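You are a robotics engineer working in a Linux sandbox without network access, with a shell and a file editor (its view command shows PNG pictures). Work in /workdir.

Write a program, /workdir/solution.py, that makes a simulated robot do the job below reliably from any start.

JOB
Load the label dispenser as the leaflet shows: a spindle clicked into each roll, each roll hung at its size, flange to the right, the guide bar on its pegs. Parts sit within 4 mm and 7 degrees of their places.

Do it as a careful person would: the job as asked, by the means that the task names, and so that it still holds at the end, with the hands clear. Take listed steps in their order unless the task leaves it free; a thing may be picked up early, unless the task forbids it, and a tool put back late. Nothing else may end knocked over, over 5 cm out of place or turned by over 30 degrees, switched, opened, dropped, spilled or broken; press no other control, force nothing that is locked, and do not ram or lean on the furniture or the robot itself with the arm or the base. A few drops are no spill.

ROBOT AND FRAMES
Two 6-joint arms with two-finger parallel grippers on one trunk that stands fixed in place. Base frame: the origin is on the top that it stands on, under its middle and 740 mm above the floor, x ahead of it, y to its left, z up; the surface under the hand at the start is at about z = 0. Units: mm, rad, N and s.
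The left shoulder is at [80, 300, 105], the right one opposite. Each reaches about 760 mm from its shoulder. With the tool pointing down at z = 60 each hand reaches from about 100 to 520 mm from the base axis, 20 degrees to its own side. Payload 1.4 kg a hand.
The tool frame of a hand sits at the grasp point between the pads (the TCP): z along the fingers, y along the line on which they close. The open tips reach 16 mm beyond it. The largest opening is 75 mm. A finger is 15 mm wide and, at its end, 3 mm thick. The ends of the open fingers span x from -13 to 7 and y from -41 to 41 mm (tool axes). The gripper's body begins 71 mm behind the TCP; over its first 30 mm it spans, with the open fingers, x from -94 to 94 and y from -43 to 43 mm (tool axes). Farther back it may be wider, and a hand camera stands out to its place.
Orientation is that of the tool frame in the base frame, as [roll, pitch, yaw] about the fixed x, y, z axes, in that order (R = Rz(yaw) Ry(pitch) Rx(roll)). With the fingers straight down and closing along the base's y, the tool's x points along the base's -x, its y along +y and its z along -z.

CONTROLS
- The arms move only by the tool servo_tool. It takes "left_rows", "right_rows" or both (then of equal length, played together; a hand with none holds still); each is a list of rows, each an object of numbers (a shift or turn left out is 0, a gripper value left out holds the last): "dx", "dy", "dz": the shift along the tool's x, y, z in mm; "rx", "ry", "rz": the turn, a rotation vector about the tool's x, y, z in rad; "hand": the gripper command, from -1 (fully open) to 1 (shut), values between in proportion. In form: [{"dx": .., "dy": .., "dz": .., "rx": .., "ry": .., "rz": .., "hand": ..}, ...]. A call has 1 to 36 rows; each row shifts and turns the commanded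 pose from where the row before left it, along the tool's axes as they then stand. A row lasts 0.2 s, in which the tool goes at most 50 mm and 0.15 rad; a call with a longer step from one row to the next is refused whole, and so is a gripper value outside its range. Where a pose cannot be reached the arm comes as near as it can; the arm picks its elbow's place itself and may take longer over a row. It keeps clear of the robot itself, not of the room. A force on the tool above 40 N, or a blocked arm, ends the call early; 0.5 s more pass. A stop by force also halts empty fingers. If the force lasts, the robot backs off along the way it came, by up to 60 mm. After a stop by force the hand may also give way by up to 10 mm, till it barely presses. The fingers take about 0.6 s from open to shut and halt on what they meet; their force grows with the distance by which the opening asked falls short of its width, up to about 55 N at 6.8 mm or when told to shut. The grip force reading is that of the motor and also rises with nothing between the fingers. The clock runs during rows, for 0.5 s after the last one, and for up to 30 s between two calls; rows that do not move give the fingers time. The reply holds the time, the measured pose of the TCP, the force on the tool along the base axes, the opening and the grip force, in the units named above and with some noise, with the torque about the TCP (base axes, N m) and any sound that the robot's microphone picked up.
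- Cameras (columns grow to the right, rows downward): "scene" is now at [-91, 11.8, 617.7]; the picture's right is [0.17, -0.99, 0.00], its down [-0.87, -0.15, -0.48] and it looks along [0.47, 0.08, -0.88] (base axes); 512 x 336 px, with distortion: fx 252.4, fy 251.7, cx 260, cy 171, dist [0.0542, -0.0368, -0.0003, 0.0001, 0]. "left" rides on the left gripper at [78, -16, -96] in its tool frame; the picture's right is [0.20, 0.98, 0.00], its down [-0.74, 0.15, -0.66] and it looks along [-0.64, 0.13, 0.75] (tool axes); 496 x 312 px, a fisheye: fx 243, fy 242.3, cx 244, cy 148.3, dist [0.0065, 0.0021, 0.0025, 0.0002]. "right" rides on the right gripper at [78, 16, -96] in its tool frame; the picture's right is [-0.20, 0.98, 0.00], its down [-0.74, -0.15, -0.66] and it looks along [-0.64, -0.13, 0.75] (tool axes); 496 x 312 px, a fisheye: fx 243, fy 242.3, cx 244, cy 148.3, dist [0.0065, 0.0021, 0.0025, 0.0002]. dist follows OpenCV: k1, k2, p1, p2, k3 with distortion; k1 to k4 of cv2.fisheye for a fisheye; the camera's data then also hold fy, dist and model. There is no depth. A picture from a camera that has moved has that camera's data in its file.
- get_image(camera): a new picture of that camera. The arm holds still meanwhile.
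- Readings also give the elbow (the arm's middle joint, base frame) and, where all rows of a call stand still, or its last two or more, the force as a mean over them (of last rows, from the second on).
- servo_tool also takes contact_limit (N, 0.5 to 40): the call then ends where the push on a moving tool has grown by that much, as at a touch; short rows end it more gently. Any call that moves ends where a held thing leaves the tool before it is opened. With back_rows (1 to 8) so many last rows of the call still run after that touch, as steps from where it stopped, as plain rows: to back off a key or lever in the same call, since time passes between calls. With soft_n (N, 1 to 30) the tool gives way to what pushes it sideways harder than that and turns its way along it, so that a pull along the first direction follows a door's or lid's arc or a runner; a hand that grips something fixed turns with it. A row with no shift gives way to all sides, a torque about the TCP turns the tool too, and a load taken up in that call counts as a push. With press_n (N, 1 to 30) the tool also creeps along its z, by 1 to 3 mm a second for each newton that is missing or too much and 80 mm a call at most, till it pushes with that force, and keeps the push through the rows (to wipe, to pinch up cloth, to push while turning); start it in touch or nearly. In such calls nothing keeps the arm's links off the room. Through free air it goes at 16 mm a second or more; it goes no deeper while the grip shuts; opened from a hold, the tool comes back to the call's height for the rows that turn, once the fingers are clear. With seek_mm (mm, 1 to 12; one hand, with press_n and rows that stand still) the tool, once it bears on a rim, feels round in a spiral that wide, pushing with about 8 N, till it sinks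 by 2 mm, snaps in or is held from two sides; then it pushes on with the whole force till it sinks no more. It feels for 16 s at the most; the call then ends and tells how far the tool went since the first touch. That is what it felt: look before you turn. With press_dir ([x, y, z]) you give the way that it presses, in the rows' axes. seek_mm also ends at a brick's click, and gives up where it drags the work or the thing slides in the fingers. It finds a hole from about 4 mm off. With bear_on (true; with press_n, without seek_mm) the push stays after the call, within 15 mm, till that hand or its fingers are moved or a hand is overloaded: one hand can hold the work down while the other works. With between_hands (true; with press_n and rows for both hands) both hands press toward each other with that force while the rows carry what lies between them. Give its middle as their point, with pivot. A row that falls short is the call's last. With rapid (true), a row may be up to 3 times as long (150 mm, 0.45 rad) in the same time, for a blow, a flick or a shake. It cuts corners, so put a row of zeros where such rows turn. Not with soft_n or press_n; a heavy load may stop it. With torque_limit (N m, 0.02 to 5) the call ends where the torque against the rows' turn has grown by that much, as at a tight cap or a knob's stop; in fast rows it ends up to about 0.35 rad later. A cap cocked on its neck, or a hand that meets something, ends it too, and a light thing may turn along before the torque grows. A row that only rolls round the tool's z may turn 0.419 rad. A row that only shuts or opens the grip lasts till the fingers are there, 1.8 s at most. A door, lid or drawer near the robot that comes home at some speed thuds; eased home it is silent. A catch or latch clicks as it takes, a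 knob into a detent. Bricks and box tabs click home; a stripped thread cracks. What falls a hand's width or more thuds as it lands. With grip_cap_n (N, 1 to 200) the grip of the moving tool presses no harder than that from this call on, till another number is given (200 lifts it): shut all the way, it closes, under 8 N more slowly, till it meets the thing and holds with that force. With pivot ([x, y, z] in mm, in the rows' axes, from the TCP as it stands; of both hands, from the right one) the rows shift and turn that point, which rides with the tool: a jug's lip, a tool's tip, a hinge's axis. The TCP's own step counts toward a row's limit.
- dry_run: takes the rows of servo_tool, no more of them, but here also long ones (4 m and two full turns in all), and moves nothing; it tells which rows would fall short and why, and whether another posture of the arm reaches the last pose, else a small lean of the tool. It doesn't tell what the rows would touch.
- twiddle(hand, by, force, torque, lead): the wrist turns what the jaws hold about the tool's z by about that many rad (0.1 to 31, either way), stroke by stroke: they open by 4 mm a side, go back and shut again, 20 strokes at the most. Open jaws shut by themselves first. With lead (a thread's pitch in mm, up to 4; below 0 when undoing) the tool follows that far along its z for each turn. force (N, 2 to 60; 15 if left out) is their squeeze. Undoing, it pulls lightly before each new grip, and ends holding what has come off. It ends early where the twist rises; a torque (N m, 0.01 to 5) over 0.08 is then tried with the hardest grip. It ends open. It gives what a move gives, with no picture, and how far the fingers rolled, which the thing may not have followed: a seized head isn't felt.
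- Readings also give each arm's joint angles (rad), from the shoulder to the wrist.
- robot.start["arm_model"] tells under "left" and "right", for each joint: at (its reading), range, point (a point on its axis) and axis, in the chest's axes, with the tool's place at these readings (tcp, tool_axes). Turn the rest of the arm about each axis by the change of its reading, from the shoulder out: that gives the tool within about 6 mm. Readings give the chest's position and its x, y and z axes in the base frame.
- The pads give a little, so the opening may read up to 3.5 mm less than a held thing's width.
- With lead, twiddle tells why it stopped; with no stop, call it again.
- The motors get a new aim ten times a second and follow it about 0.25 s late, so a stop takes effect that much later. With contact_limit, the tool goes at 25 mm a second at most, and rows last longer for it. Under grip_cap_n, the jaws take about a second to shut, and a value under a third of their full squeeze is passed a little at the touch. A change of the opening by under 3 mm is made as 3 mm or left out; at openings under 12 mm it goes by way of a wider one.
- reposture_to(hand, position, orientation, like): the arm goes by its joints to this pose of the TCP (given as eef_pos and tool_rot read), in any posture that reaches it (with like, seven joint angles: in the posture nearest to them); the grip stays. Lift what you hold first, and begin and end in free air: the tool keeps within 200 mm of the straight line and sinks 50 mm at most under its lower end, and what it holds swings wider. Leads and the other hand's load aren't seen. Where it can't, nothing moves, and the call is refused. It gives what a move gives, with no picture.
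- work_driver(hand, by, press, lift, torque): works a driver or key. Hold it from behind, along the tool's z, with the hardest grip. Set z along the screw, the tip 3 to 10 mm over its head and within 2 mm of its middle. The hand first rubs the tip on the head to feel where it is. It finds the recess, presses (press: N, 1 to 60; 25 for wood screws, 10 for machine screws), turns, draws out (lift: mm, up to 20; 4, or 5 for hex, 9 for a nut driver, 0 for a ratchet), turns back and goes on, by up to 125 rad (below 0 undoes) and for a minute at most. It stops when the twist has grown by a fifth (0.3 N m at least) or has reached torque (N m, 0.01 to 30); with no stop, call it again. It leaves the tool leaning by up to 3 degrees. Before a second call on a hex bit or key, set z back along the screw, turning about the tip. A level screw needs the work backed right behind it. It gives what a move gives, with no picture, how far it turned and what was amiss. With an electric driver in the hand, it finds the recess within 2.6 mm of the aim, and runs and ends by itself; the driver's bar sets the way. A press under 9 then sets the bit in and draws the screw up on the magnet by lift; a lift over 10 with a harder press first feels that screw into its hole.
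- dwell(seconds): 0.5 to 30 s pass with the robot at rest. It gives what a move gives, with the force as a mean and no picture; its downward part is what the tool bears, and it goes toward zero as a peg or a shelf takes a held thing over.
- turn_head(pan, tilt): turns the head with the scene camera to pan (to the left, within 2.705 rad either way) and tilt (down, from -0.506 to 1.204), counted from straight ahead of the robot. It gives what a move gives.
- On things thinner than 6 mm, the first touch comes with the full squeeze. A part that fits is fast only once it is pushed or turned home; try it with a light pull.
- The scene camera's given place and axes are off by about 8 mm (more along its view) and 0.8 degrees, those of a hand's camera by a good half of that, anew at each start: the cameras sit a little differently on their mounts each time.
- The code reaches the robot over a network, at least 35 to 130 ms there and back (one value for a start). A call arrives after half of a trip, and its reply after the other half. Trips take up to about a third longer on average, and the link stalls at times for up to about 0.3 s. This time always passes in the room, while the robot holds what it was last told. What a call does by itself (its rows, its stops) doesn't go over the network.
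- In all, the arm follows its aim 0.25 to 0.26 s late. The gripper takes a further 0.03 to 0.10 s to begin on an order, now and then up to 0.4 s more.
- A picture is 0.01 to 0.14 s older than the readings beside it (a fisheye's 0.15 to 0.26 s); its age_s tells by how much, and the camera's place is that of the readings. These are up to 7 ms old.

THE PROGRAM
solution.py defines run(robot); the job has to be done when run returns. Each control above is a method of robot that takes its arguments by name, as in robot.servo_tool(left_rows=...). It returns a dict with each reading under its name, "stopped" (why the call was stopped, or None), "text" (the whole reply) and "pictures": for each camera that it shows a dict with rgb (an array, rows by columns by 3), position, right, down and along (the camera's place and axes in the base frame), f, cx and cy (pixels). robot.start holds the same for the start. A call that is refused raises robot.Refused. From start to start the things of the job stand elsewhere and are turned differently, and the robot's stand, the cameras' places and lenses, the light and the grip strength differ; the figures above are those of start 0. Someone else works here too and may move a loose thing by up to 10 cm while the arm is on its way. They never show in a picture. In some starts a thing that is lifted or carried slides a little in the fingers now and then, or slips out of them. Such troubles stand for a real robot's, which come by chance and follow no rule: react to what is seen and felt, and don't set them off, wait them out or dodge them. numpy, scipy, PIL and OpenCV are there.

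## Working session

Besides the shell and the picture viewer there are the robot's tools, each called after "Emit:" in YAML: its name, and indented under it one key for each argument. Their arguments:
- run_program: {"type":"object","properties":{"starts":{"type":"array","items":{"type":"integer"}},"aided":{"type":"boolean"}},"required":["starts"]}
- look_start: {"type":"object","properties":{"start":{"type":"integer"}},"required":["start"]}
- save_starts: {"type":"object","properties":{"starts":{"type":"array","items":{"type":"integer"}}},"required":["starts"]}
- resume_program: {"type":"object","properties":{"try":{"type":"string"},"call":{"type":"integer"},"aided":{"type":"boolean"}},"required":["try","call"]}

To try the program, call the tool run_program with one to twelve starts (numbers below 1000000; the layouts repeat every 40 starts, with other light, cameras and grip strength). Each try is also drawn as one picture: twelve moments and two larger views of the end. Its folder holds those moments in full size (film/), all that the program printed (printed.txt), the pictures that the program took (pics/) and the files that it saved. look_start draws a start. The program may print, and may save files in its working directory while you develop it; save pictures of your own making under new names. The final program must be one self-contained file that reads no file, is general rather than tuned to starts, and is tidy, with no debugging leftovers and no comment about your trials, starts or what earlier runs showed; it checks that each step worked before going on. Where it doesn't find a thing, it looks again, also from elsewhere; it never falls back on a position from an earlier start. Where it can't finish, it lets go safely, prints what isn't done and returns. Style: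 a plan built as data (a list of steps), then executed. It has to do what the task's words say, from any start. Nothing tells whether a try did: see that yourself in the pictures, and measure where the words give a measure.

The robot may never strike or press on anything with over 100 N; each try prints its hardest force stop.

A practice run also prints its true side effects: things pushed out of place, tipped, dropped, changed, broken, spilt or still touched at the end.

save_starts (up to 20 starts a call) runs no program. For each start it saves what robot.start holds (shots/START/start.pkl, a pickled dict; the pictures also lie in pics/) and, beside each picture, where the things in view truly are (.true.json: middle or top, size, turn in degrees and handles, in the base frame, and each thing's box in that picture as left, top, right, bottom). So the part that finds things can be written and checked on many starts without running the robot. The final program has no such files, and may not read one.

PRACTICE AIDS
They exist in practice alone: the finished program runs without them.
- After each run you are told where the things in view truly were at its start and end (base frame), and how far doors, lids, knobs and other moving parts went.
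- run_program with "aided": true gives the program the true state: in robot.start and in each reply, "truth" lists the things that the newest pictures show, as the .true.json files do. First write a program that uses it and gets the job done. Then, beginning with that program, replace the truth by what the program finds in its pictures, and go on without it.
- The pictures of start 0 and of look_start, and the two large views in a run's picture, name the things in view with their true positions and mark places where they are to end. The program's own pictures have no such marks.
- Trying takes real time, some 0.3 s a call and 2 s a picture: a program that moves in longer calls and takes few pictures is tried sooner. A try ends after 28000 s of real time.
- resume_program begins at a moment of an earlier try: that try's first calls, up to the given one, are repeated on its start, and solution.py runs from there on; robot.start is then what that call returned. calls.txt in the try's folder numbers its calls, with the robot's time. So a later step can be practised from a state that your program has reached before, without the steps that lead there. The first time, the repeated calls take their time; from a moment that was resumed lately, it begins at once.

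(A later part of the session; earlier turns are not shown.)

```bash
cd /workdir && cat src/c_things.py src/d_arm.py
```

```text
# ---------------------------------------------------------------- the things of the job

ROLL_RADIUS, ROLL_HALF = 28.0, 10.0
SEATED = 1.5            # how far a clicked spindle's middle lies from its roll's, toward the flange
SLOT_PITCH, SLOT_HEIGHT, PEG = 72.0, 51.5, np.array([108.0, -40.0, 12.5])
HOLE_PITCH, BLOCK_HEIGHT = 80.0, 18.0


def spindle_solids(z=0.0, p=(5.8, 11.3, 8.3, 11.3, -7.6, 8.0, -10.0, 5.8)):
    rs, f1, f0, rb, b1, rc, b0, rl = p
    return [Drum(r0, z0 + z, r1, z1 + z, "orange") for r0, z0, r1, z1 in (
        (rs, f1, rs, 25.5), (20, f0, 20, f1), (rl, -25.5, rl, b0), (rb, b1, rb, f0), (rc, b0, rb, b1))]


def roll_shape(colour, loaded=False, p=(28, 14, 12)):
    ro, rc, rb = p
    rings = [circle(0, 0, z, r) for z in (-ROLL_HALF, ROLL_HALF) for r in (rc, rb)]
    core = Drum(rc, -ROLL_HALF - 0.1, rc, ROLL_HALF + 0.1, "card")
    solids, zones = [Drum(ro, -ROLL_HALF, ro, ROLL_HALF, colour)], [(-ROLL_HALF, ROLL_HALF, 56)]
    if loaded:
        return Shape(solids + spindle_solids(SEATED)[:3], rings, [core], zones + [(12.8, 27, 11.6), (-24, -10, 11.6)])
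    return Shape(solids, rings, [core], zones)


def block_shape(half, hole):
    xs, ys, places = (-115, 115), (-half, half), (-HOLE_PITCH, 0, HOLE_PITCH)
    return Shape([box(xs, ys, (0, BLOCK_HEIGHT), "pine")],
                 [rectangle(xs, ys, z, 6) for z in (0, BLOCK_HEIGHT)] + [circle(x, 0, BLOCK_HEIGHT, hole) for x in places],
                 [Drum(hole, 1, hole, BLOCK_HEIGHT + 0.1, "hole", x) for x in places])


def bar_shape(p=(118, 7, 6, 3, 108)):
    l, w, h, r, x0 = p
    xs, ys = (-l, l), (-w, w)
    return Shape([box(xs, ys, (-h, h), "red")],
                 [rectangle(xs, ys, z) for z in (-h, h)] + [circle(x, 0, z, r) for x in (-x0, x0) for z in (-h, h)]
                 + [line((x, y, -h), (x, y, h)) for x in xs for y in ys])


def dispenser_shape(p=(10.5, 13.5, 5, 28, 16, 6.4, 45.6, 57.5, 9.2, 20, -70, -50.6, 7.5, 12.5, 2.5, 34, 63, -40, 108)):
    """Origin under the middle slot; x runs from M to XL, y from the labels to the back."""
    plate, gi, th, wb, wt, sw, sz, cz, cw, lw, ly0, ly1, cr, ch, pr, ph, top, py, px = p
    half = [(wb, plate), (wt, top), (cw, top), (sw, cz), (sw, sz)]
    profile = half + [(-y, z) for y, z in half[::-1]]
    solids, marks = [box((-125, 125), (-70, 45), (0, plate), "grey")], []
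    edges = [rectangle((-125, 125), (-70, 45), z, 6) for z in (0, plate)]
    for slot, colour in zip((-SLOT_PITCH, 0, SLOT_PITCH), ("white", "black", "blue")):
        edges.append(rectangle((slot - lw, slot + lw), (ly0, ly1), plate))
        marks.append(box((slot - lw, slot + lw), (ly0, ly1), (1, plate + 0.1), colour))
        for side in (-1, 1):
            xs = slot + side * gi, slot + side * (gi + th)
            edges += [chain([(x, y, z) for y, z in profile], 4) for x in xs]
            edges += [line((xs[0], y, z), (xs[1], y, z), 5) for y, z in profile[1:-1]]
            solids += [Solid([(x, s * y, z) for x in xs for y, z in half + [(sw, plate)]], "grey") for s in (-1, 1)]
            solids.append(box(xs, (-8, 8), (plate, sz), "grey"))
    for x in (-px, px):
        solids += [Drum(cr, plate, cr, ch, "grey", x, py), Drum(pr, ch, pr, ph, "grey", x, py)]
    return Shape(solids, edges, marks)


SPINDLE = Shape(spindle_solids(), zones=[(11.3, 25.5, 11.6), (-7.6, 8.3, 22.6), (-25.5, -10, 11.6)])
ROLLS = {colour: roll_shape(colour) for colour in ("white", "black", "blue")}
LOADED = {colour: roll_shape(colour, True) for colour in ROLLS}
LOADING_BLOCK, SPINDLE_BLOCK = block_shape(33, 10), block_shape(22, 7)
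BAR, DISPENSER = bar_shape(), dispenser_shape()
CONE, DISH = Shape([Drum(17.5, -21, 14, 21, "white")]), Shape([Drum(29, -5.5, 29, 5.5, "grey")])


class Thing:
    def __init__(self, name, shape, T):
        self.name, self.shape, self.T = name, shape, T

    def solids(self):
        return [solid.moved(self.T) for solid in self.shape.solids]


# ---------------------------------------------------------------- an arm: joints and body

LIMITS = np.array([[-2.58, 3.01], [-1.535, 2.059], [0.5, 3.054], [-1.535, 1.535], [0.035, 3.106], [-2.059, 2.059]])
UPPER_ARM, FOREARM, WRIST, TOOL = 264.0, (245.0, 60.0), 74.0, (166.3, 44.0)
BASES = {"left": np.array([60.0, 300.0, 105.0]), "right": np.array([60.0, -300.0, 105.0])}
MIRROR = {"left": -1, "right": 1}
TOOL_ON_ROLL = shift(TOOL[0], 0, -TOOL[1]) @ turn(np.pi / 2 * EY)
OPEN = 75.0


def links(side, q):
    """The frames of base, upper arm, forearm, wrist and tool."""
    s = MIRROR[side]
    base = pose(None, BASES[side]) @ turn(s * q[0] * EZ)
    upper = base @ shift(20) @ turn(q[1] * EY)
    fore = upper @ shift(0, 0, UPPER_ARM) @ turn((q[2] - np.pi / 2) * EY)
    wrist = fore @ shift(FOREARM[0], 0, FOREARM[1]) @ turn(q[3] * EY) @ shift(WRIST)
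    return base, upper, fore, wrist, wrist @ turn(s * (np.pi / 2 - q[4]) * EZ) @ turn(s * q[5] * EX) @ TOOL_ON_ROLL


def joints(side, T):
    """The joint angles for a tool pose, or for many at once; nan where it is too far."""
    s, R = MIRROR[side], T[..., :3, :3]
    w = T[..., :3, 3] - TOOL[1] * R[..., 0] - TOOL[0] * R[..., 2] - BASES[side]
    yaw = np.arctan2(w[..., 1], w[..., 0])
    c, n = np.cos(yaw)[..., None], np.sin(yaw)[..., None]
    ahead, across = c * R[..., 0, :] + n * R[..., 1, :], c * R[..., 1, :] - n * R[..., 0, :]
    pitch = np.arctan2(-R[..., 2, 2], ahead[..., 2])
    u, v = np.hypot(w[..., 0], w[..., 1]) - 20 - WRIST * np.cos(pitch), w[..., 2] + WRIST * np.sin(pitch)
    a, b, d = UPPER_ARM, np.hypot(*FOREARM), np.hypot(u, v)
    with np.errstate(invalid="ignore"):
        shoulder = np.arctan2(u, v) - np.arccos((a * a + d * d - b * b) / (2 * a * d))
        elbow = np.pi - np.arccos((a * a + b * b - d * d) / (2 * a * b)) + np.arctan2(FOREARM[1], FOREARM[0])
    wrist = (pitch - shoulder - elbow + 1.5 * np.pi) % (2 * np.pi) - np.pi
    return np.stack([s * yaw, shoulder, elbow, wrist, np.pi / 2 - s * np.arcsin(np.clip(across[..., 2], -1, 1)),
                     s * np.arctan2(across[..., 0], across[..., 1])], -1)


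def leeway(q):
    """How far the joint nearest to its limit is from it."""
    return np.nan_to_num(np.minimum(q - LIMITS[:, 0], LIMITS[:, 1] - q).min(-1), nan=-1.0)


class Limb:
    """A solid that moves with one of an arm's frames, with points on its skin and the room that it needs."""

    def __init__(self, link, solid, step, room):
        self.link, self.solid, self.room, self.points = link, solid, room, solid.skin(step)
        self.centre = (solid.corners.min(0) + solid.corners.max(0)) / 2
        self.radius = np.linalg.norm(solid.corners - self.centre, axis=1).max()


def finger(side):
    """One finger's three pieces, with its pad at y = 0. A section: z, the far edge's x, pad's set-back, back."""
    sections = (16, -5, 0, 3), (-8, -22, 0, 8), (-35, -47, 1, 20), (-50, -80, 2, 28), (-71, -80, 2, 31)
    return [Limb(4, Solid([(x, side * y, z) for z, far, *ys in part for x in (far, 7) for y in ys]), step, room)
            for part, step, room in ((sections[:2], 2.5, 0), (sections[1:3], 4, 1), (sections[2:], 7, 3))]


FINGERS = {side: finger(side) for side in (-1, 1)}
HANDS = {side: [Limb(4, box((-94, 8), (-43, 43), (-102, -60)), 9, 4),
                Limb(4, box((8, 66), (-20, 20), (-112, -92)), 9, 4),
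                Limb(4, box((62, 96), (16 * s - 16, 16 * s + 16), (-114, -80)), 7, 4),
                Limb(4, Drum(30, -195, 30, -102, x=-44), 14, 5)] for side, s in MIRROR.items()}
ARM = [Limb(0, Drum(52, -105, 52, 35), 30, 8), Limb(1, box((-36, 36), (-46, 46), (-35, 300)), 25, 8),
       Limb(2, box((-35, 60), (-46, 46), (-35, 92)), 25, 8), Limb(2, box((40, 275), (-36, 36), (28, 92)), 22, 8),
       Limb(3, box((-74, 32), (-34, 34), (-30, 78)), 16, 6)]


def hand_limbs(side, T, width, load=()):
    """The limbs of a hand at the tool pose T, each with its frame; load holds limbs with frames in the tool's."""
    return ([(limb, T) for limb in HANDS[side]] + [(limb, T @ at) for limb, at in load]
            + [(limb, T @ shift(0, s * width / 2)) for s in (-1, 1) for limb in FINGERS[s]])


def solids_of(limbs):
    return [limb.solid.moved(T) for limb, T in limbs]


class Room:
    """Solids that limbs have to keep clear of."""

    def __init__(self, solids):
        self.solids = list(solids)
        self.planes = np.vstack([s.planes for s in self.solids])
        self.starts = np.cumsum([0] + [len(s.planes) for s in self.solids[:-1]])

    def clearance(self, limbs, most=20.0, least=0.0):
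        """The narrowest gap, up to most; the search ends once it is under least."""
        centres = np.array([T[:3, :3] @ limb.centre + T[:3, 3] for limb, T in limbs])
        bounds = np.maximum.reduceat(centres @ self.planes[:, :3].T + self.planes[:, 3], self.starts, axis=1)
        bounds -= np.array([limb.radius + limb.room for limb, _ in limbs])[:, None]
        near, placed = np.argwhere(bounds < most), {}
        for i, j in near[np.argsort(bounds[tuple(near.T)])]:
            if bounds[i, j] >= most or most < least:
                break
            limb, T = limbs[i]
            if i not in placed:
                placed[i] = apply(T, limb.points)
            most = min(most, self.solids[j].distance(placed[i]).min() - limb.room)
        return most
```

```bash
cd /workdir && cat src/e_motion.py src/f_find.py dev.py x.py mk.sh tab.py
```

```text
# ---------------------------------------------------------------- moving an arm

HOME = np.array([0, -0.55, 1.75, 0.1, np.pi / 2, 0])
FRICTION = np.array([0.2, 0.3, 0.28, 0.2, 0.25, 0.2]) * DEG     # how far a joint trails its aim
ROW_KEYS = ("dx", "dy", "dz", "rx", "ry", "rz")


class Arm:
    """One arm: what it reads, what it was told, how it errs and what it holds."""

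    def __init__(self, robot, side):
        self.robot, self.side = robot, side
        self.read(robot.start)
        self.aim, self.way = self.q, np.zeros(6)
        self.offsets = np.zeros(6)              # true joint angles less the read ones
        self.mount = inv(self.T) @ camera_pose(robot.start["pictures"][side])
        self.load = self.grip = None            # the thing held, and its pose in the tool's frame

    def read(self, reply):
        R = Rotation.from_euler("xyz", reply[self.side + "_tool_rot"]).as_matrix()
        self.q = joints(self.side, pose(R, reply[self.side + "_eef_pos"]))
        self.width, self.force = reply[self.side + "_width"], np.array(reply[self.side + "_force"])

    def frames(self, q):
        return links(self.side, q + self.offsets)

    @property
    def T(self):
        return self.frames(self.q)[4]

    def solve(self, T):
        return joints(self.side, T) - self.offsets

    def burden(self):
        return carried(self.load.shape, self.grip) if self.load else ()

    def solids(self, q=None, width=None):
        frames = self.frames(self.q if q is None else q)
        return solids_of(hand_limbs(self.side, frames[4], self.width if width is None else width)
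                         + [(limb, frames[limb.link]) for limb in ARM])

    def clearance(self, q, room, width, load=(), most=20.0, least=0.0):
        """The narrowest gap between this arm at q and the room or its own base and upper arm."""
        frames = self.frames(q)
        hand = hand_limbs(self.side, frames[4], width, load)
        most = room.clearance(hand + [(limb, frames[limb.link]) for limb in ARM[1:]], most, least)
        if most >= least and norm((frames[4][:3, 3] - BASES[self.side])[:2]) < 260:
            most = Room(solids_of([(limb, frames[limb.link]) for limb in ARM[:2]])).clearance(hand, most, least)
        return most

    def rows(self, aim, pace):
        """Rows from the present aim straight through joint space, pace mm each, eased at both ends."""
        A, B = links(self.side, self.aim)[4], links(self.side, aim)[4]
        length = max(apart(A, B), 330 * norm(turn_of(inv(A) @ B)), 480 * np.abs(aim - self.aim).max())
        for n in itertools.count(int(length / pace) + 1):
            speeds = np.minimum(np.minimum(np.arange(1, n + 1), np.arange(n, 0, -1)), 2)
            poses = [A] + [links(self.side, self.aim + (aim - self.aim) * f)[4] for f in speeds.cumsum() / speeds.sum()]
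            steps = np.array([gap(inv(P) @ Q, np.eye(4)) for P, Q in zip(poses, poses[1:])])
            if (np.linalg.norm(steps.reshape(-1, 2, 3), axis=2) < (pace, 0.145)).all():
                self.aim = aim
                return [dict(zip(ROW_KEYS, step)) for step in steps.tolist()]

    def send(self, rows, **options):
        """Plays the rows; gives why they were stopped, if they were."""
        for first in range(0, len(rows), 36):
            reply = self.robot.servo_tool(**{self.side + "_rows": rows[first:first + 36]}, **options)
            self.read(reply)
            self.heard = reply["text"]
            if reply["stopped"]:
                self.aim, self.way = self.q, np.zeros(6)
                return reply["stopped"]

    def move(self, postures, pace=45.0, **options):
        """Through these postures, each aimed at so far beyond as the joints will trail."""
        rows, at = [], self.q
        for q in postures:
            way = np.where(np.abs(q - at) > 0.06 * DEG, np.sign(q - at), self.way)
            lead = FRICTION * (way - self.way) * np.where(np.abs(q - at) > FRICTION, 1, 0.5)
            far = np.abs(q - at).max() > 0.15
            rows += self.rows(q + FRICTION * way if far else self.aim + q - at + lead, pace) + [{}]
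            self.way, at = way, q
        stopped = self.send(rows, **options)
        if stopped:
            raise Trouble(f"the {self.side} arm was stopped: {stopped}")

    def straight(self, T):
        """Postures along the straight line from here to the tool pose T."""
        step = gap(T, self.T)
        n = int(max(norm(step[:3]) / 35, norm(step[3:]) / 0.2)) + 1
        postures = [self.solve(nudge(self.T, step * (k + 1) / n)) for k in range(n)]
        if leeway(np.array(postures)).min() < -0.01:
            raise Trouble(f"the {self.side} arm does not reach")
        return postures

    def glide(self, T, within=None, pace=14.0):
        """Straight to T; corrects until the readings are within so many mm across, and thrice that in height."""
        for _ in range(7):
            self.move(self.straight(T), pace)
            miss = gap(T, self.T)
            if within is None or norm(miss * (1, 1, 1 / 3, 40, 40, 40)) < within:
                break
        return norm(miss[:3])

    def open_to(self, width):
        self.send([{"hand": float(np.clip(1 - 2 * width / OPEN, -1, 1))}, {}])


@lru_cache(maxsize=None)
def limbs_of(shape):
    return [Limb(4, solid, 4, 0) for solid in shape.solids]


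def carried(shape, grip):
    return [(limb, grip) for limb in limbs_of(shape)]


def route(arm, goal, room, margin):
    """Postures from here to the goal that keep the margin, or near both ends as much as these do."""
    width, load, ends = max(arm.width, 0), arm.burden(), (arm.q, goal)
    gaps = [arm.clearance(q, room, width, load, margin, -99) - 1.5 for q in ends]

    def free(a, b):
        n = int(np.abs(a - b).max() / 0.03) + 2
        for f in sorted(range(1, n + 1), key=lambda k: -(k & -k)):
            q = a + (b - a) * f / n
            need = min(margin, *(g + 70 * np.abs(q - end).max() for g, end in zip(gaps, ends)))
            if arm.clearance(q, room, width, load, need + 0.1, need) < need:
                return False
        return True

    if free(*ends):
        return [goal]
    chance = np.random.default_rng(0)
    vias = [arm.solve(shift(0, 0, up) @ arm.frames(q)[4] @ shift(0, 0, -back))
            for q in (*ends, (arm.q + goal) / 2) for up in (0, 40, 90, 160) for back in (0, 50)]
    vias += [chance.dirichlet((1, 1, 1)) @ np.array([*ends, HOME]) + chance.normal(0, 0.25, 6) for _ in range(70)]
    vias = [q for q in vias + [HOME] if leeway(q) > 0.03]

    def length(postures):
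        return np.linalg.norm(np.diff([arm.q, *postures, goal], axis=0) * (1, 1, 1, 0.6, 0.5, 0.4), axis=1).sum()

    first, last = [], []
    for q in sorted(vias, key=lambda via: length([via])):
        begins, finishes = free(arm.q, q), free(q, goal)
        if begins and finishes:
            return [q, goal]
        first, last = first + [q] * begins, last + [q] * finishes
    for a, b in sorted(itertools.product(first, last), key=length)[:200]:
        if free(a, b):
            return [a, b, goal]
    raise Trouble(f"the {arm.side} arm has no free way")


# ---------------------------------------------------------------- finding things in a picture

CELL = 4.0
GROUND = np.moveaxis(np.mgrid[-60:760:CELL, -700:760:CELL, 0:1][..., 0], 0, -1)
LEAFLET_LEAN, LEAFLET_HEIGHT = 0.5, 275.0
STAND = [Solid(np.vstack([circle(0, 0, 0, 56), circle(0, 0, 30, 56), circle(-70, 0, 560, 45)])[:, :3]),
         box((18, 102), (196, 404), (0, 8)), box((18, 102), (-404, -196), (0, 8))]
DESK = box((-900, 1200), (-1200, 1200), (-100, 0))
Sighting = namedtuple("Sighting", "score T")


def fences(view):
    """Solids for what bounds the desk: the leaning leaflets, the back wall and the wall on the left."""
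    wood = ndimage.binary_opening((sample(view.like("desk"), view.pixels(GROUND)) > 0) & view.shows(GROUND))
    parts = ndimage.label(wood)[0]
    wood = (np.bincount(parts.ravel()) > 1500)[parts] & wood
    xs, ys = GROUND[:, 0, 0], GROUND[0, :, 1]
    foot = ndimage.grey_closing(np.maximum((wood * xs[:, None]).max(0), 400), int(110 / CELL))
    edge = ndimage.grey_closing((wood * ys).max(1), int(160 / CELL))
    sure = (xs > 100) & (xs < 520)
    slope = np.clip(np.polyfit(xs[sure], edge[sure], 1)[0], -0.15, 0.15)
    wall = np.percentile((edge - slope * xs)[sure], 60)
    solids = [box((foot.max() + 5, 1200), (-900, 900), (0, 900)),
              Solid([(x, wall + slope * x + d, z) for x in (-400, 900) for d in (0, 300) for z in (0, 900)])]
    for k in range(0, len(ys) - 6, 6):
        x = foot[k:k + 7].min()
        if x < foot.max() - 40 and ys[k] < wall - 30:
            solids.append(Solid([(x + d, y, z) for y in ys[[k, k + 6]] for d, z in (
                (0, 0), (LEAFLET_LEAN * LEAFLET_HEIGHT, LEAFLET_HEIGHT), (300, LEAFLET_HEIGHT), (300, 0))]))
    return solids


def spots(view, colour, size, count):
    """Places over the desk where the colour is thickest."""
    level = GROUND + (0, 0, 15)
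    like = np.maximum(sample(view.like(colour), view.pixels(level)), 0) * view.shows(level)
    like = ndimage.gaussian_filter(like, size / CELL / 4)
    peaks = (like == ndimage.maximum_filter(like, int(size / CELL))) & (like > 0.12)
    return level[peaks][np.argsort(-like[peaks])][:count]


def resting(shape, place, R, level=0.0):
    """The pose at this place in which the shape, turned by R, touches the level."""
    return pose(R, (place[0], place[1], level - (shape.corners @ R[2]).min()))


def leans(*tilts):
    """Turns that lean z by so many degrees, in so many directions."""
    return [frame((0, 0, 0), heading(a, tilt * DEG))[:3, :3] for tilt, n in tilts for a in around(n)]


def yaws(n, part=1.0):
    return [turn(a * part * EZ)[:3, :3] for a in around(n)]


FLAT = spread((12, 12, 0.3), (0.3, 0.3, 8))
LOOSE = spread((8, 8, 5), 10)


def pin_down(view, shape, T, allowed, level=True):
    """The shape fitted from T on, with a score from 0 to 1."""
    blurs = (3, 2, 1.4, 1, 0.8, 0.7) if apart(T, view.T) < 400 else (1.5, 1, 0.8, 0.7)
    found = fit(view, shape, T, allowed, blurs)
    return Sighting(float(np.sqrt(max(match(view, shape, found.T, 0, level)[1], 0) * found.support)), found.T)


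Kind = namedtuple("Kind", "colour size turns allowed least")
KINDS = {
    DISPENSER: Kind("grey", 130, yaws(36), FLAT, 0.5),
    LOADING_BLOCK: Kind("pine", 110, yaws(18, 0.5), FLAT, 0.3),
    SPINDLE_BLOCK: Kind("pine", 110, yaws(18, 0.5), FLAT, 0.3),
    BAR: Kind("red", 120, yaws(36, 0.5), spread((12, 12, 3), (1, 1, 8)), 0.35),
    CONE: Kind("white", 36, yaws(1), FLAT, 0.55),
    DISH: Kind("grey", 56, yaws(1), FLAT, 0.6),
    SPINDLE: Kind("orange", 36, leans((0, 1), (67, 16), (135, 8)), LOOSE, 0.4),
    **{shape: Kind(colour, 56, leans((0, 1), (20, 6), (36, 10), (62, 10), (90, 12)), LOOSE, 0.45)
       for colour, shape in ROLLS.items()},
    **{shape: Kind(colour, 56, leans((0, 1), (35, 10), (90, 16), (145, 10)), LOOSE, 0.45)
       for colour, shape in LOADED.items()},
}


def find_at(view, shape, place, reach, others):
    """The shape near this place, in whichever way it rests on the desk or on the others (a Room)."""
    kind, guesses = KINDS[shape], []
    for R in kind.turns:
        start = resting(shape, place, R)
        guesses.append(match(view, shape, start, reach))
        if kind.allowed is LOOSE and R[2, 2] > 0.99:
            guesses.append(match(view, shape, shift(0, 0, 2.5 if shape is SPINDLE else BLOCK_HEIGHT) @ start, reach))
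    sightings = [Sighting(0.0, start)]
    for _, share, T in sorted(guesses, key=lambda guess: -guess[0]):
        if share > 0.1 and len(sightings) < 5 and credible(shape, T, others):
            sightings.append(pin_down(view, shape, match(view, shape, T, 4)[2], kind.allowed))
    return max(sightings, key=lambda s: s.score)


def credible(shape, T, others):
    """Whether the shape at T lies neither deep in one of the others nor in the air."""
    if KINDS[shape].allowed is not LOOSE:
        return min(s.distance(T[None, :3, 3] + 4 * EZ)[0] for s in others.solids) > 0
    standing = T[2, 2] > 0.97 and shape not in ROLLS.values()
    limbs = limbs_of(shape)
    room = others.clearance([(limb, T) for limb in (limbs[:2] if standing else limbs)], 25, -99)
    return room > -7 and (room < 8 + 14 * standing or apply(T, shape.corners)[:, 2].min() < 1)


def find(view, shape, others, count=1):
    """Up to so many things of this shape anywhere on the desk, the surest first."""
    kind, found = KINDS[shape], []
    places = spots(view, kind.colour, kind.size, count + 9)
    for new in sorted((find_at(view, shape, p, 0.55 * kind.size, others) for p in places), key=lambda s: -s.score):
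        if new.score > kind.least and all(apart(new.T, old.T) > 25 for old in found):
            found.append(new)
    return found[:count]


import pickle,json,os,sys,glob,time
np.set_printoptions(precision=2, suppress=True, linewidth=170)
def start(i): return pickle.load(open(f'/workdir/shots/{i}/start.pkl','rb'))
def truth(i,cam='scene'): return json.load(open(f'/workdir/shots/{i}/pics/000_{cam}.true.json'))['things']
def picture(f):
    f=f[:-4] if f.endswith('.png') else f
    p=json.load(open(f+'.json')); p['rgb']=cv2.imread(f+'.png')[...,::-1].copy(); return p
def draw(view,shape,T,s=3,im=None,col=(0,255,0),raw=None):
    if im is None: im=cv2.resize(np.clip(view.rgb,0,255).astype(np.uint8)[...,::-1],None,fx=s,fy=s,interpolation=cv2.INTER_CUBIC)
    P=apply(T,shape.outline(apply(inv(T),view.T[:3,3]))[:,:3]); P=P[view.shows(P)]
    for u in view.pixels(P): cv2.circle(im,tuple(((u+.5)*s-.5).round().astype(int).tolist()),1 if s>2 else 0,col,-1)
    return im
def crop(view,shape,T,s=6,w=50,h=42,both=True):
    u=view.pixels(T[:3,3]).round().astype(int); u=np.clip(u,[w,h],view.size-[w,h])
    a=cv2.resize(np.clip(view.rgb,0,255).astype(np.uint8)[...,::-1],None,fx=s,fy=s,interpolation=cv2.INTER_CUBIC); b=draw(view,shape,T,s,a.copy())
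    return np.vstack([i[(u[1]-h)*s:(u[1]+h)*s,(u[0]-w)*s:(u[0]+w)*s] for i in ((a,b) if both else (b,))])
def grid(ims,cols):
    h=max(i.shape[0] for i in ims); w=max(i.shape[1] for i in ims)
    ims=[cv2.copyMakeBorder(i,0,h-i.shape[0],0,w-i.shape[1],0) for i in ims]
    while len(ims)%cols: ims.append(np.zeros_like(ims[0]))
    return np.vstack([np.hstack(ims[i:i+cols]) for i in range(0,len(ims),cols)])
sys.path.insert(0,'/workdir')
from tab import things as alltruth
class R: pass
def scene(i):
    r=R(); r.start=start(i); arms=[Arm(r,s) for s in BASES]; p=r.start['pictures']['scene']
    return View(p,camera_pose(p)).behind([s for a in arms for s in a.solids()],3)
ims=[]
for i in [int(a) for a in sys.argv[1:]]:
    t0=time.time(); w=scene(i); F=fences(w); w=w.behind(F[:1]+F[2:]+STAND[1:],2); O=F+STAND; T=alltruth(i); im=None; out=f'{i}:'
    for name,shape,n,ab in (('dispenser base',DISPENSER,1,'D'),('loading block',LOADING_BLOCK,1,'LB'),('spindle block',SPINDLE_BLOCK,1,'SB'),('guide bar',BAR,1,'G'),('label roll',ROLLS['white'],1,'w'),('label roll',ROLLS['black'],1,'k'),('label roll',ROLLS['blue'],1,'b'),('roll spindle',SPINDLE,3,'s'),('cone holder',CONE,3,'c'),('cone dish',DISH,3,'d')):
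        S=find(w,shape,Room(O),n+1); out+=' '+ab; new=[x for s in S[:n] for x in Thing('',shape,s.T).solids()]
        for k,s in enumerate(S):
            d=[(norm(np.array(t['centre'])[:2]-s.T[:2,3]),t) for t in T if t['name']==name]; d,t=min(d,key=lambda x:x[0]) if d else (-1,None)
            out+=f'({100*s.score:.0f},{d:.0f}'+(f",t{angle_between(s.T[:3,2],EZ)/DEG:.0f}/{t['tilt']}" if ab in 'wkbs' and k<n else '')+')'
            if k<n: im=draw(w,shape,s.T,2,im)
        O=O+new; w=w.behind(new,0)
    print(out,round(time.time()-t0,1)); 
    for f in F[1:]:
        for a,b in itertools.combinations(f.corners[(f.corners[:,2]==0)],2):
            if max(a[0],b[0])<=f.corners[:,0].min()+1 or f is F[1]:
                for u in w.pixels(line(a,b,8)[:,:3]): cv2.circle(im,tuple((u*2).astype(int).tolist()),1,(255,0,255),-1)
    ims.append(im)
cv2.imwrite('v/a.png',grid(ims[:4],2))
#!/bin/bash
# dev: run a script after the sources
cat /workdir/src/*.py /workdir/dev.py "$1" > /tmp/t_$$.py; shift; OMP_NUM_THREADS=1 OPENBLAS_NUM_THREADS=1 python3 /tmp/t_$$.py "$@"
import json,sys
def things(i):
    out=[]
    for c in ('scene','left','right'):
        for t in json.load(open(f'/workdir/shots/{i}/pics/000_{c}.true.json'))['things']:
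            if not any(t['name']==u['name'] and t['centre']==u['centre'] for u in out): out.append(t)
    return out
if __name__=='__main__':
  for i in range(40):
    T=things(i)
    s=f'{i:2d} '
    for n,a in (('dispenser base','D'),('loading block','LB'),('spindle block','SB'),('guide bar','G'),('label roll','r'),('roll spindle','s')):
        for t in T:
            if t['name']==n:
                c=t['centre']
                s+=f"{a}({c[0]:.0f},{c[1]:.0f}"+(f",{c[2]:.0f}" if a in 'rs' else '')+(f" y{t['yaw']:.0f}" if a!='r' and (a!='s' or t['tilt']) else '')+(f" t{t['tilt']}" if t['tilt'] else '')+') '
    print(s)
  print({t['name'] for i in range(40) for t in things(i)})
  print({(t['name'],tuple(t['size'])) for i in range(40) for t in things(i)})
```

View /workdir/start0/pics/000_scene.png

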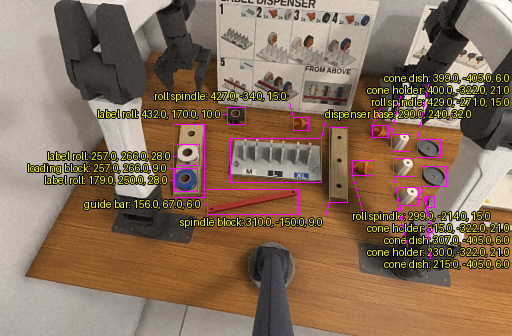

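```bash
cd /workdir && python3 tab.py | cut -c1-330 && cat cal.py | head -80 && cat shots/0/pics/000_scene.true.json | head -c 1500
```

```text
 0 D(290,24 y-86) LB(257,266 y-78) SB(310,-150 y-90) G(156,67 y112) r(257,266,28) r(432,170,10) r(179,250,28) s(299,-214,15 y105 t67) s(429,-271,15 y-68 t67) s(427,-34,15 y-33 t67) 
 1 D(366,94 y-107) LB(310,305 y-90) SB(303,-129 y-104) G(181,119 y-67) r(367,401,10) r(386,287,28) r(249,349,23 t32) s(225,-110,28) s(303,-129,28) s(381,-148,28) 
 2 D(317,125 y-88) LB(294,346 y-89) G(139,126 y-118) r(347,437,10) r(373,295,20 t23) r(265,435,10) s(133,-78,28) s(212,-67,28) s(392,-63,15 y-49 t67) 
 3 D(332,-29 y-94) LB(235,199 y-85) SB(263,-247 y-90) G(172,-63 y106) r(204,304,10) r(286,243,25 t40) r(128,196,28) s(183,-247,28) s(263,-247,28) s(343,-247,28) 
 4 D(298,47 y-91) LB(320,277 y-96) SB(280,-153 y-95) G(148,17 y-100) r(320,277,28) r(409,148,10) r(240,310,28) s(176,-224,15 y152 t67) s(280,-153,28) s(413,13,15 y-175 t67) 
 5 D(245,-35 y-90) LB(273,243 y-88) SB(260,-200 y-90) G(94,59 y99) r(273,243,28) r(374,67,10) r(157,269,24 t34) s(316,-269,15 y21 t67) s(260,-200,28) s(340,-200,28) 
 6 D(273,57 y-88) LB(267,301 y-94) SB(310,-150 y-90) G(153,52 y-76) r(337,319,28) r(416,167,10) r(244,313,28) s(201,-235,15 y-80 t67) s(368,-226,15 y4 t67) s(398,41,15 y147 t67) 
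 7 D(319,30 y-80) LB(258,258 y-86) SB(229,-168 y-79) G(169,33 y-105) r(251,353,10) r(280,244,28) r(178,252,28) s(151,-183,28) s(229,-168,28) s(308,-153,28) 
 8 D(299,48 y-89) LB(341,247 y-92) SB(276,-166 y-99) G(137,51 y-54) r(353,331,10) r(426,222,28) r(246,274,28) s(197,-153,28) s(276,-166,28) s(430,-28,15 y-36 t67) 
 9 D(382,24 y101) LB(311,245 y-87) SB(293,-166 y-87) G(140,57 y-67) r(275,220,28) r(413,210,25 t39) r(239,324,10) s(245,-4,15 y84 t67) s(293,-166,28) s(372,-162,28) 
10 D(308,-78 y-90) LB(244,197 y-75) SB(310,-250 y-90) G(191,-27 y-84) r(244,197,28) r(371,171,19 t21) r(142,160,28) s(264,-362,15 y-93 t67) s(361,-353,15 y-109 t67) s(472,-316,15 y19 t67) 
11 D(274,23 y-96) LB(300,281 y-91) SB(306,-148 y-91) G(107,63 y91) r(363,322,24 t34) r(405,218,10) r(210,329,22 t29) s(226,-147,28) s(379,-245,15 y-178 t67) s(386,-149,28) 
12 D(294,-43 y-89) LB(302,149 y-88) SB(303,-269 y-94) G(170,-44 y-71) r(311,209,19 t20) r(429,234,10) r(222,238,10) s(223,-263,28) s(303,-269,28) s(388,-41,15 y148 t67) 
13 D(288,50 y-90) LB(319,296 y-105) SB(231,-118 y-91) G(110,94 y-111) r(319,296,28) r(404,168,10) r(240,298,28) s(151,-117,28) s(378,-233,15 y-77 t67) s(407,-113,15 y10 t67) 
14 D(276,-80 y-94) LB(245,136 y-85) SB(276,-278 y-89) G(139,-58 y-112) r(211,113,28) r(387,241,10) r(253,236,10) s(196,-279,28) s(276,-278,28) s(418,-54,15 y28 t67) 
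15 D(280,38 y-93) LB(313,248 y-93) SB(225,-180 y-75) G(130,6 y-89) r(296,340,10) r(356,225,28) r(220,227,28) s(147,-200,28) s(225,-180,28) s(421,-3,15 y-28 t67) 
16 D(288,-50 y-90) LB(276,148 y-91) SB(301,-260 y-97) G(113,-51 y85) r(331,136,28) r(384,236,10) r(216,243,10) s(222,-250,28) s(301,-260,28) s(416,-158,15 y-4 t67) 
17 D(288,-67 y-96) LB(317,152 y-76) SB(245,-240 y-92) G(142,-60 y-97) r(335,115,25 t39) r(416,155,28) r(229,176,23 t30) s(165,-237,28) s(245,-240,28) s(415,-63,15 y-19 t67) 
18 D(338,-23 y180) LB(339,165 y-106) SB(316,-161 y-73) G(156,65 y-84) r(314,354,10) r(409,348,10) r(254,235,24 t33) s(240,-185,28) s(316,-161,28) s(393,-138,28) 
19 D(281,40 y-94) LB(257,287 y-122) SB(331,-144 y-90) G(168,-40 y-80) r(290,252,28) r(404,113,10) r(189,329,28) s(153,-242,15 y-86 t67) s(236,-222,15 y-161 t67) s(411,-143,28) 
20 D(286,40 y-85) LB(248,284 y-78) SB(258,-148 y-89) G(175,50 y-96) r(327,296,28) r(407,123,10) r(160,308,24 t35) s(229,-252,15 y180 t67) s(258,-148,28) s(348,-207,15 y77 t67) 
21 D(312,43 y-125) LB(238,288 y-101) SB(310,-150 y-90) G(142,93 y-82) r(238,288,28) r(316,273,28) r(159,302,28) s(130,-210,15 y-159 t67) s(235,-229,15 y-133 t67) s(368,-257,15 y174 t67) 
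22 D(295,47 y-92) LB(303,265 y-94) SB(326,-151 y-89) G(122,13 y100) r(312,222,24 t34) r(416,203,20 t23) r(223,270,28) s(246,-152,28) s(412,-238,15 y-103 t67) s(418,-79,15 y-132 t67) 
23 D(285,68 y-95) LB(319,301 y-115) SB(311,-124 y-91) G(146,45 y-85) r(319,301,28) r(440,276,23 t32) r(253,356,28) s(231,-122,28) s(274,-249,15 y-54 t67) s(346,-236,15 y-125 t67) 
24 D(278,69 y-90) LB(297,294 y-90) SB(276,-141 y-89) G(139,119 y85) r(289,338,23 t31) r(390,223,10) r(217,295,28) s(196,-142,28) s(205,-208,15 y-24 t67) s(275,-241,15 y-79 t67) 
25 D(272,62 y-89) LB(305,253 y-83) SB(286,-111 y-91) G(174,62 y-93) r(305,253,28) r(371,323,10) r(204,266,28) s(371,-219,15 y53 t67) s(286,-111,28) s(398,-26,15 y22 t67) 
26 D(318,-24 y-87) LB(310,155 y-90) SB(240,-237 y-113) G(142,35 y84) r(337,239,10) r(444,235,10) r(250,236,10) s(166,-205,28) s(240,-237,28) s(313,-268,28) 
27 D(324,-52 y-89) LB(245,127 y-88) SB(246,-271 y-73) G(153,-49 y-99) r(245,127,28) r(370,197,10) r(140,184,10) s(169,-294,28) s(246,-271,28) s(438,-171,15 y52 t67) 
28 D(358,-40 y-68) LB(236,193 y-99) SB(296,-243 y-96) G(102,-88 y88) r(236,193,28) r(340,181,28) r(198,56,10) s(305,-324,15 y70 t67) s(296,-243,28) s(429,-329,15 y-176 t67) 
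29 D(295,23 y-87) LB(244,252 y-80) SB(257,-179 y-76) G(153,30 y-87) r(225,258,28) r(366,273,24 t35) r(248,354,10) s(180,-199,28) s(257,-179,28) s(424,-117,15 y59 t67) 
30 D(283,31 y-85) LB(305,247 y-89) G(162,30 y-84) r(343,205,24 t33) r(404,310,19 t19) r(292,352,10) s(99,-144,28) s(178,-156,28) s(404,-26,15 y147 t67) 
31 D(284,-31 y-93) LB(305,150 y-88) SB(244,-288 y-119) G(178,-67 y-91) r(311,246,10) r(454,229,10) r(201,206,19 t20) s(174,-248,28) s(244,-288,28) s(420,-200,15 y2 t67) 
32 D(296,22 y-88) LB(325,291 y-97) SB(310,-150 y-90) G(179,34 y90) r(362,288,28) r(425,135,10) r(171,249,10) s(134,-203,15 y163 t67) s(324,-216,15 y47 t67) s(522,-236,15 y-44 t67) 
33 D(288,-50 y-90) LB(201,168 y-74) SB(310,-250 y-90) G(136,-48 y63) r(201,168,28) r(399,48,10) r(116,123,28) s(230,-250,28) s(222,-335,15 y65 t67) s(391,-316,15 y129 t67) 
34 D(268,139 y-92) LB(302,379 y-80) G(137,56 y91) r(302,379,28) r(393,368,28) r(223,365,28) s(88,-78,15 y-110 t67) s(253,-138,15 y-102 t67) s(373,20,15 y145 t67) 
35 D(320,40 y88) LB(260,255 y-90) SB(231,-193 y-91) G(147,99 y132) r(285,343,10) r(413,315,10) r(146,221,23 t32) s(151,-192,28) s(180,-59,15 y77 t67) s(311,-194,28) 
36 D(301,-76 y-107) LB(249,202 y-71) SB(293,-299 y-92) G(167,-58 y98) r(267,226,28) r(420,235,10) r(145,207,25 t40) s(213,-297,28) s(293,-299,28) s(373,-302,28) 
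37 D(254,-45 y-89) LB(310,155 y-90) SB(287,-245 y-81) G(139,-12 y-100) r(297,219,10) r(430,72,10) r(217,228,10) s(208,-258,28) s(287,-245,28) s(366,-232,28) 
38 D(288,-50 y-90) LB(371,183 y-97) SB(310,-250 y-90) G(117,-21 y88) r(319,171,28) r(396,30,10) r(124,123,16 t13) s(154,-302,15 y64 t67) s(255,-337,15 y-163 t67) s(404,-363,15 y153 t67) 
39 D(288,50 y-90) LB(310,255 y-90) SB(336,-193 y-73) G(147,63 y-114) r(278,335,10) r(401,286,28) r(218,227,28) s(260,-216,28) s(336,-193,28) s(416,-62,15 y18 t67) 
{'loading block', 'label dispenser leaflet', 'spindle block', 'guide bar', 'dispenser base', 'label roll', 'thread stand leaflet', 'roll spindle', 'cone dish', 'cone holder'}
{('cone holder', (35.0, 33.0, 42.0)), ('dispenser base', (250.0, 115.0, 63.0)), ('cone dish', (58.0, 58.0, 11.0)), ('spindle block', (44.0, 230.0, 18.0)), ('roll spindle', (40.0, 40.0, 51.0)), ('thread stand leaflet', (420.0, 193.0, 265.0)), ('label dispenser leaflet', (420.0, 193.0, 265.0)), ('label roll', (56.0, 55.0, 20.0)), 
import pickle
from scipy.optimize import least_squares
np.set_printoptions(precision=2, suppress=True, linewidth=160)
Rot=Rotation
exec(open('kin.py').read())
log=pickle.load(open('runs/005_start0/log.pkl','rb'))[:32]
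v,Ts,scs=pickle.load(open('fitd.pkl','rb'))
D=shift(290,24,0)@turn([0,0,-86*DEG])@shift(0,-12.5,0)
def grav(side,q):
    def U(q):
        p,R,pts=fk(side,q,True); 
        return 9.81e-3*(1.0*(pts[0][2]+pts[1][2])/2+.9*(pts[1][2]+pts[2][2])/2+.4*pts[2][2]+.4*pts[3][2]+.7*(p-44*R[:,0]-100*R[:,2])[2])
    return np.array([(U(q+d)-U(q-d))/.002 for d in np.eye(6)*.001])
for side in ('left','right'):
    I=[i for i,l in enumerate(log) if l['side']==side and scs[i]>.6]
    dat=[]
    for i in I:
        l=log[i]; r=l['read']; Tt=pose(Rot.from_euler('xyz',r[side+'_tool_rot']).as_matrix(),r[side+'_eef_pos'])
        q=ik(side,Tt[:3,3],Tt[:3,:3]); qc=ik(side,l['cp'],l['cR']); w=View(l['pic'])
        dat.append((q,qc,inv(Tt)@w.T,D@inv(Ts[i]),grav(side,q)))
    M=np.median([d[2] for d in dat],0)
    print(side,'mount spread',np.std([gap(d[2],dat[0][2])*[1,1,1,57,57,57] for d in dat],0))
    for name,use in (('off+mount',[0,1]),('+back',[0,1,3]),('+grav',[0,1,2]),('+back',[0,1,2,3]),('+base',[0,1,2,3,4])):
        def res(x):
            X=np.zeros((6,6)); X[use]=x.reshape(-1,6); out=[]
            for q,qc,Mi,Tc,g in dat:
                p,R=fk(side,q+DEG*(X[0]-X[2]*g+X[3]*np.sign(q-qc)+X[5]*(q-[0,.4,1.4,1,1.57,0]))); T=nudge(pose(R,p),X[4]*[1,1,1,0,0,DEG])@nudge(Mi,X[1]*[1,1,1,DEG,DEG,DEG])
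                out.append(gap(T@shift(0,0,200),Tc@shift(0,0,200))*[1,1,1,1/DEG*3,1/DEG*3,1/DEG*3])
            return np.r_[np.ravel(out),(X*[[.3]*6,[.1]*3+[1]*3,[1,1,1,.2,.2,1],[.3]*6,[.5]*6,[1]*6]).ravel()]
        r=least_squares(res,np.zeros(6*len(use))); e=r.fun[:6*len(dat)].reshape(-1,6)/[1,1,1,3,3,3]
        print(name,'rms',np.sqrt((e**2).mean(0)),'\n',r.x.reshape(-1,6))
    print(np.array([d[4] for d in dat]).std(0),np.array([d[4] for d in dat]).mean(0))
{"time_s": 0.0, "things": [{"name": "dispenser base", "centre": [290.0, 24.0, 32.0], "size": [250.0, 115.0, 63.0], "yaw": -86.0, "tilt": 0, "foot_top_z": [0.0, 63.0], "box": [230, 138, 321, 182]}, {"name": "label roll", "centre": [257.0, 266.0, 28.0], "size": [56.0, 55.0, 20.0], "yaw": -78.0, "tilt": 0, "foot_top_z": [18.0, 38.0], "box": [177, 144, 199, 165]}, {"name": "label roll", "centre": [432.0, 170.0, 10.0], "size": [56.0, 55.0, 20.0], "yaw": 10.0, "tilt": 0, "foot_top_z": [0.0, 20.0], "box": [227, 107, 245, 124]}, {"name": "label roll", "centre": [179.0, 250.0, 28.0], "size": [56.0, 55.0, 20.0], "yaw": 22.0, "tilt": 0, "foot_top_z": [18.0, 38.0], "box": [174, 168, 197, 191]}, {"name": "guide bar", "centre": [156.0, 67.0, 6.0], "size": [236.0, 14.0, 12.0], "yaw": 112.0, "tilt": 0, "foot_top_z": [0.0, 12.0], "box": [207, 189, 298, 214]}, {"name": "roll spindle", "centre": [299.0, -214.0, 15.0], "size": [40.0, 40.0, 51.0], "yaw": 105.0, "tilt": 67, "foot_top_z": [-17.0, 46.0], "box": [352, 160, 373, 175]}, {"name": "roll spindle", "centre": [429.0, -271.0, 15.0], "size": [40.0, 40.0, 51.0], "yaw": -68.0, "tilt": 67, "foot_top_z": [-17.0, 46.0], "box": [372, 125, 388, 137]}, {"name": "roll spindle", "centre": [427.0, -34.0, 15.0], "size": [40.0, 40.0, 51.0], "yaw": -33.0, "tilt": 67, "foot_top_z": [-17.0, 46.0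], "box": [293, 117, 308, 130]}, {"name": "cone holder", "centre": [400.0, -322.0, 21.0], "size": [35.0, 33.0, 42.0], "yaw": -90.0, "tilt": 0, "foot_top_z": [0.0, 42.
```

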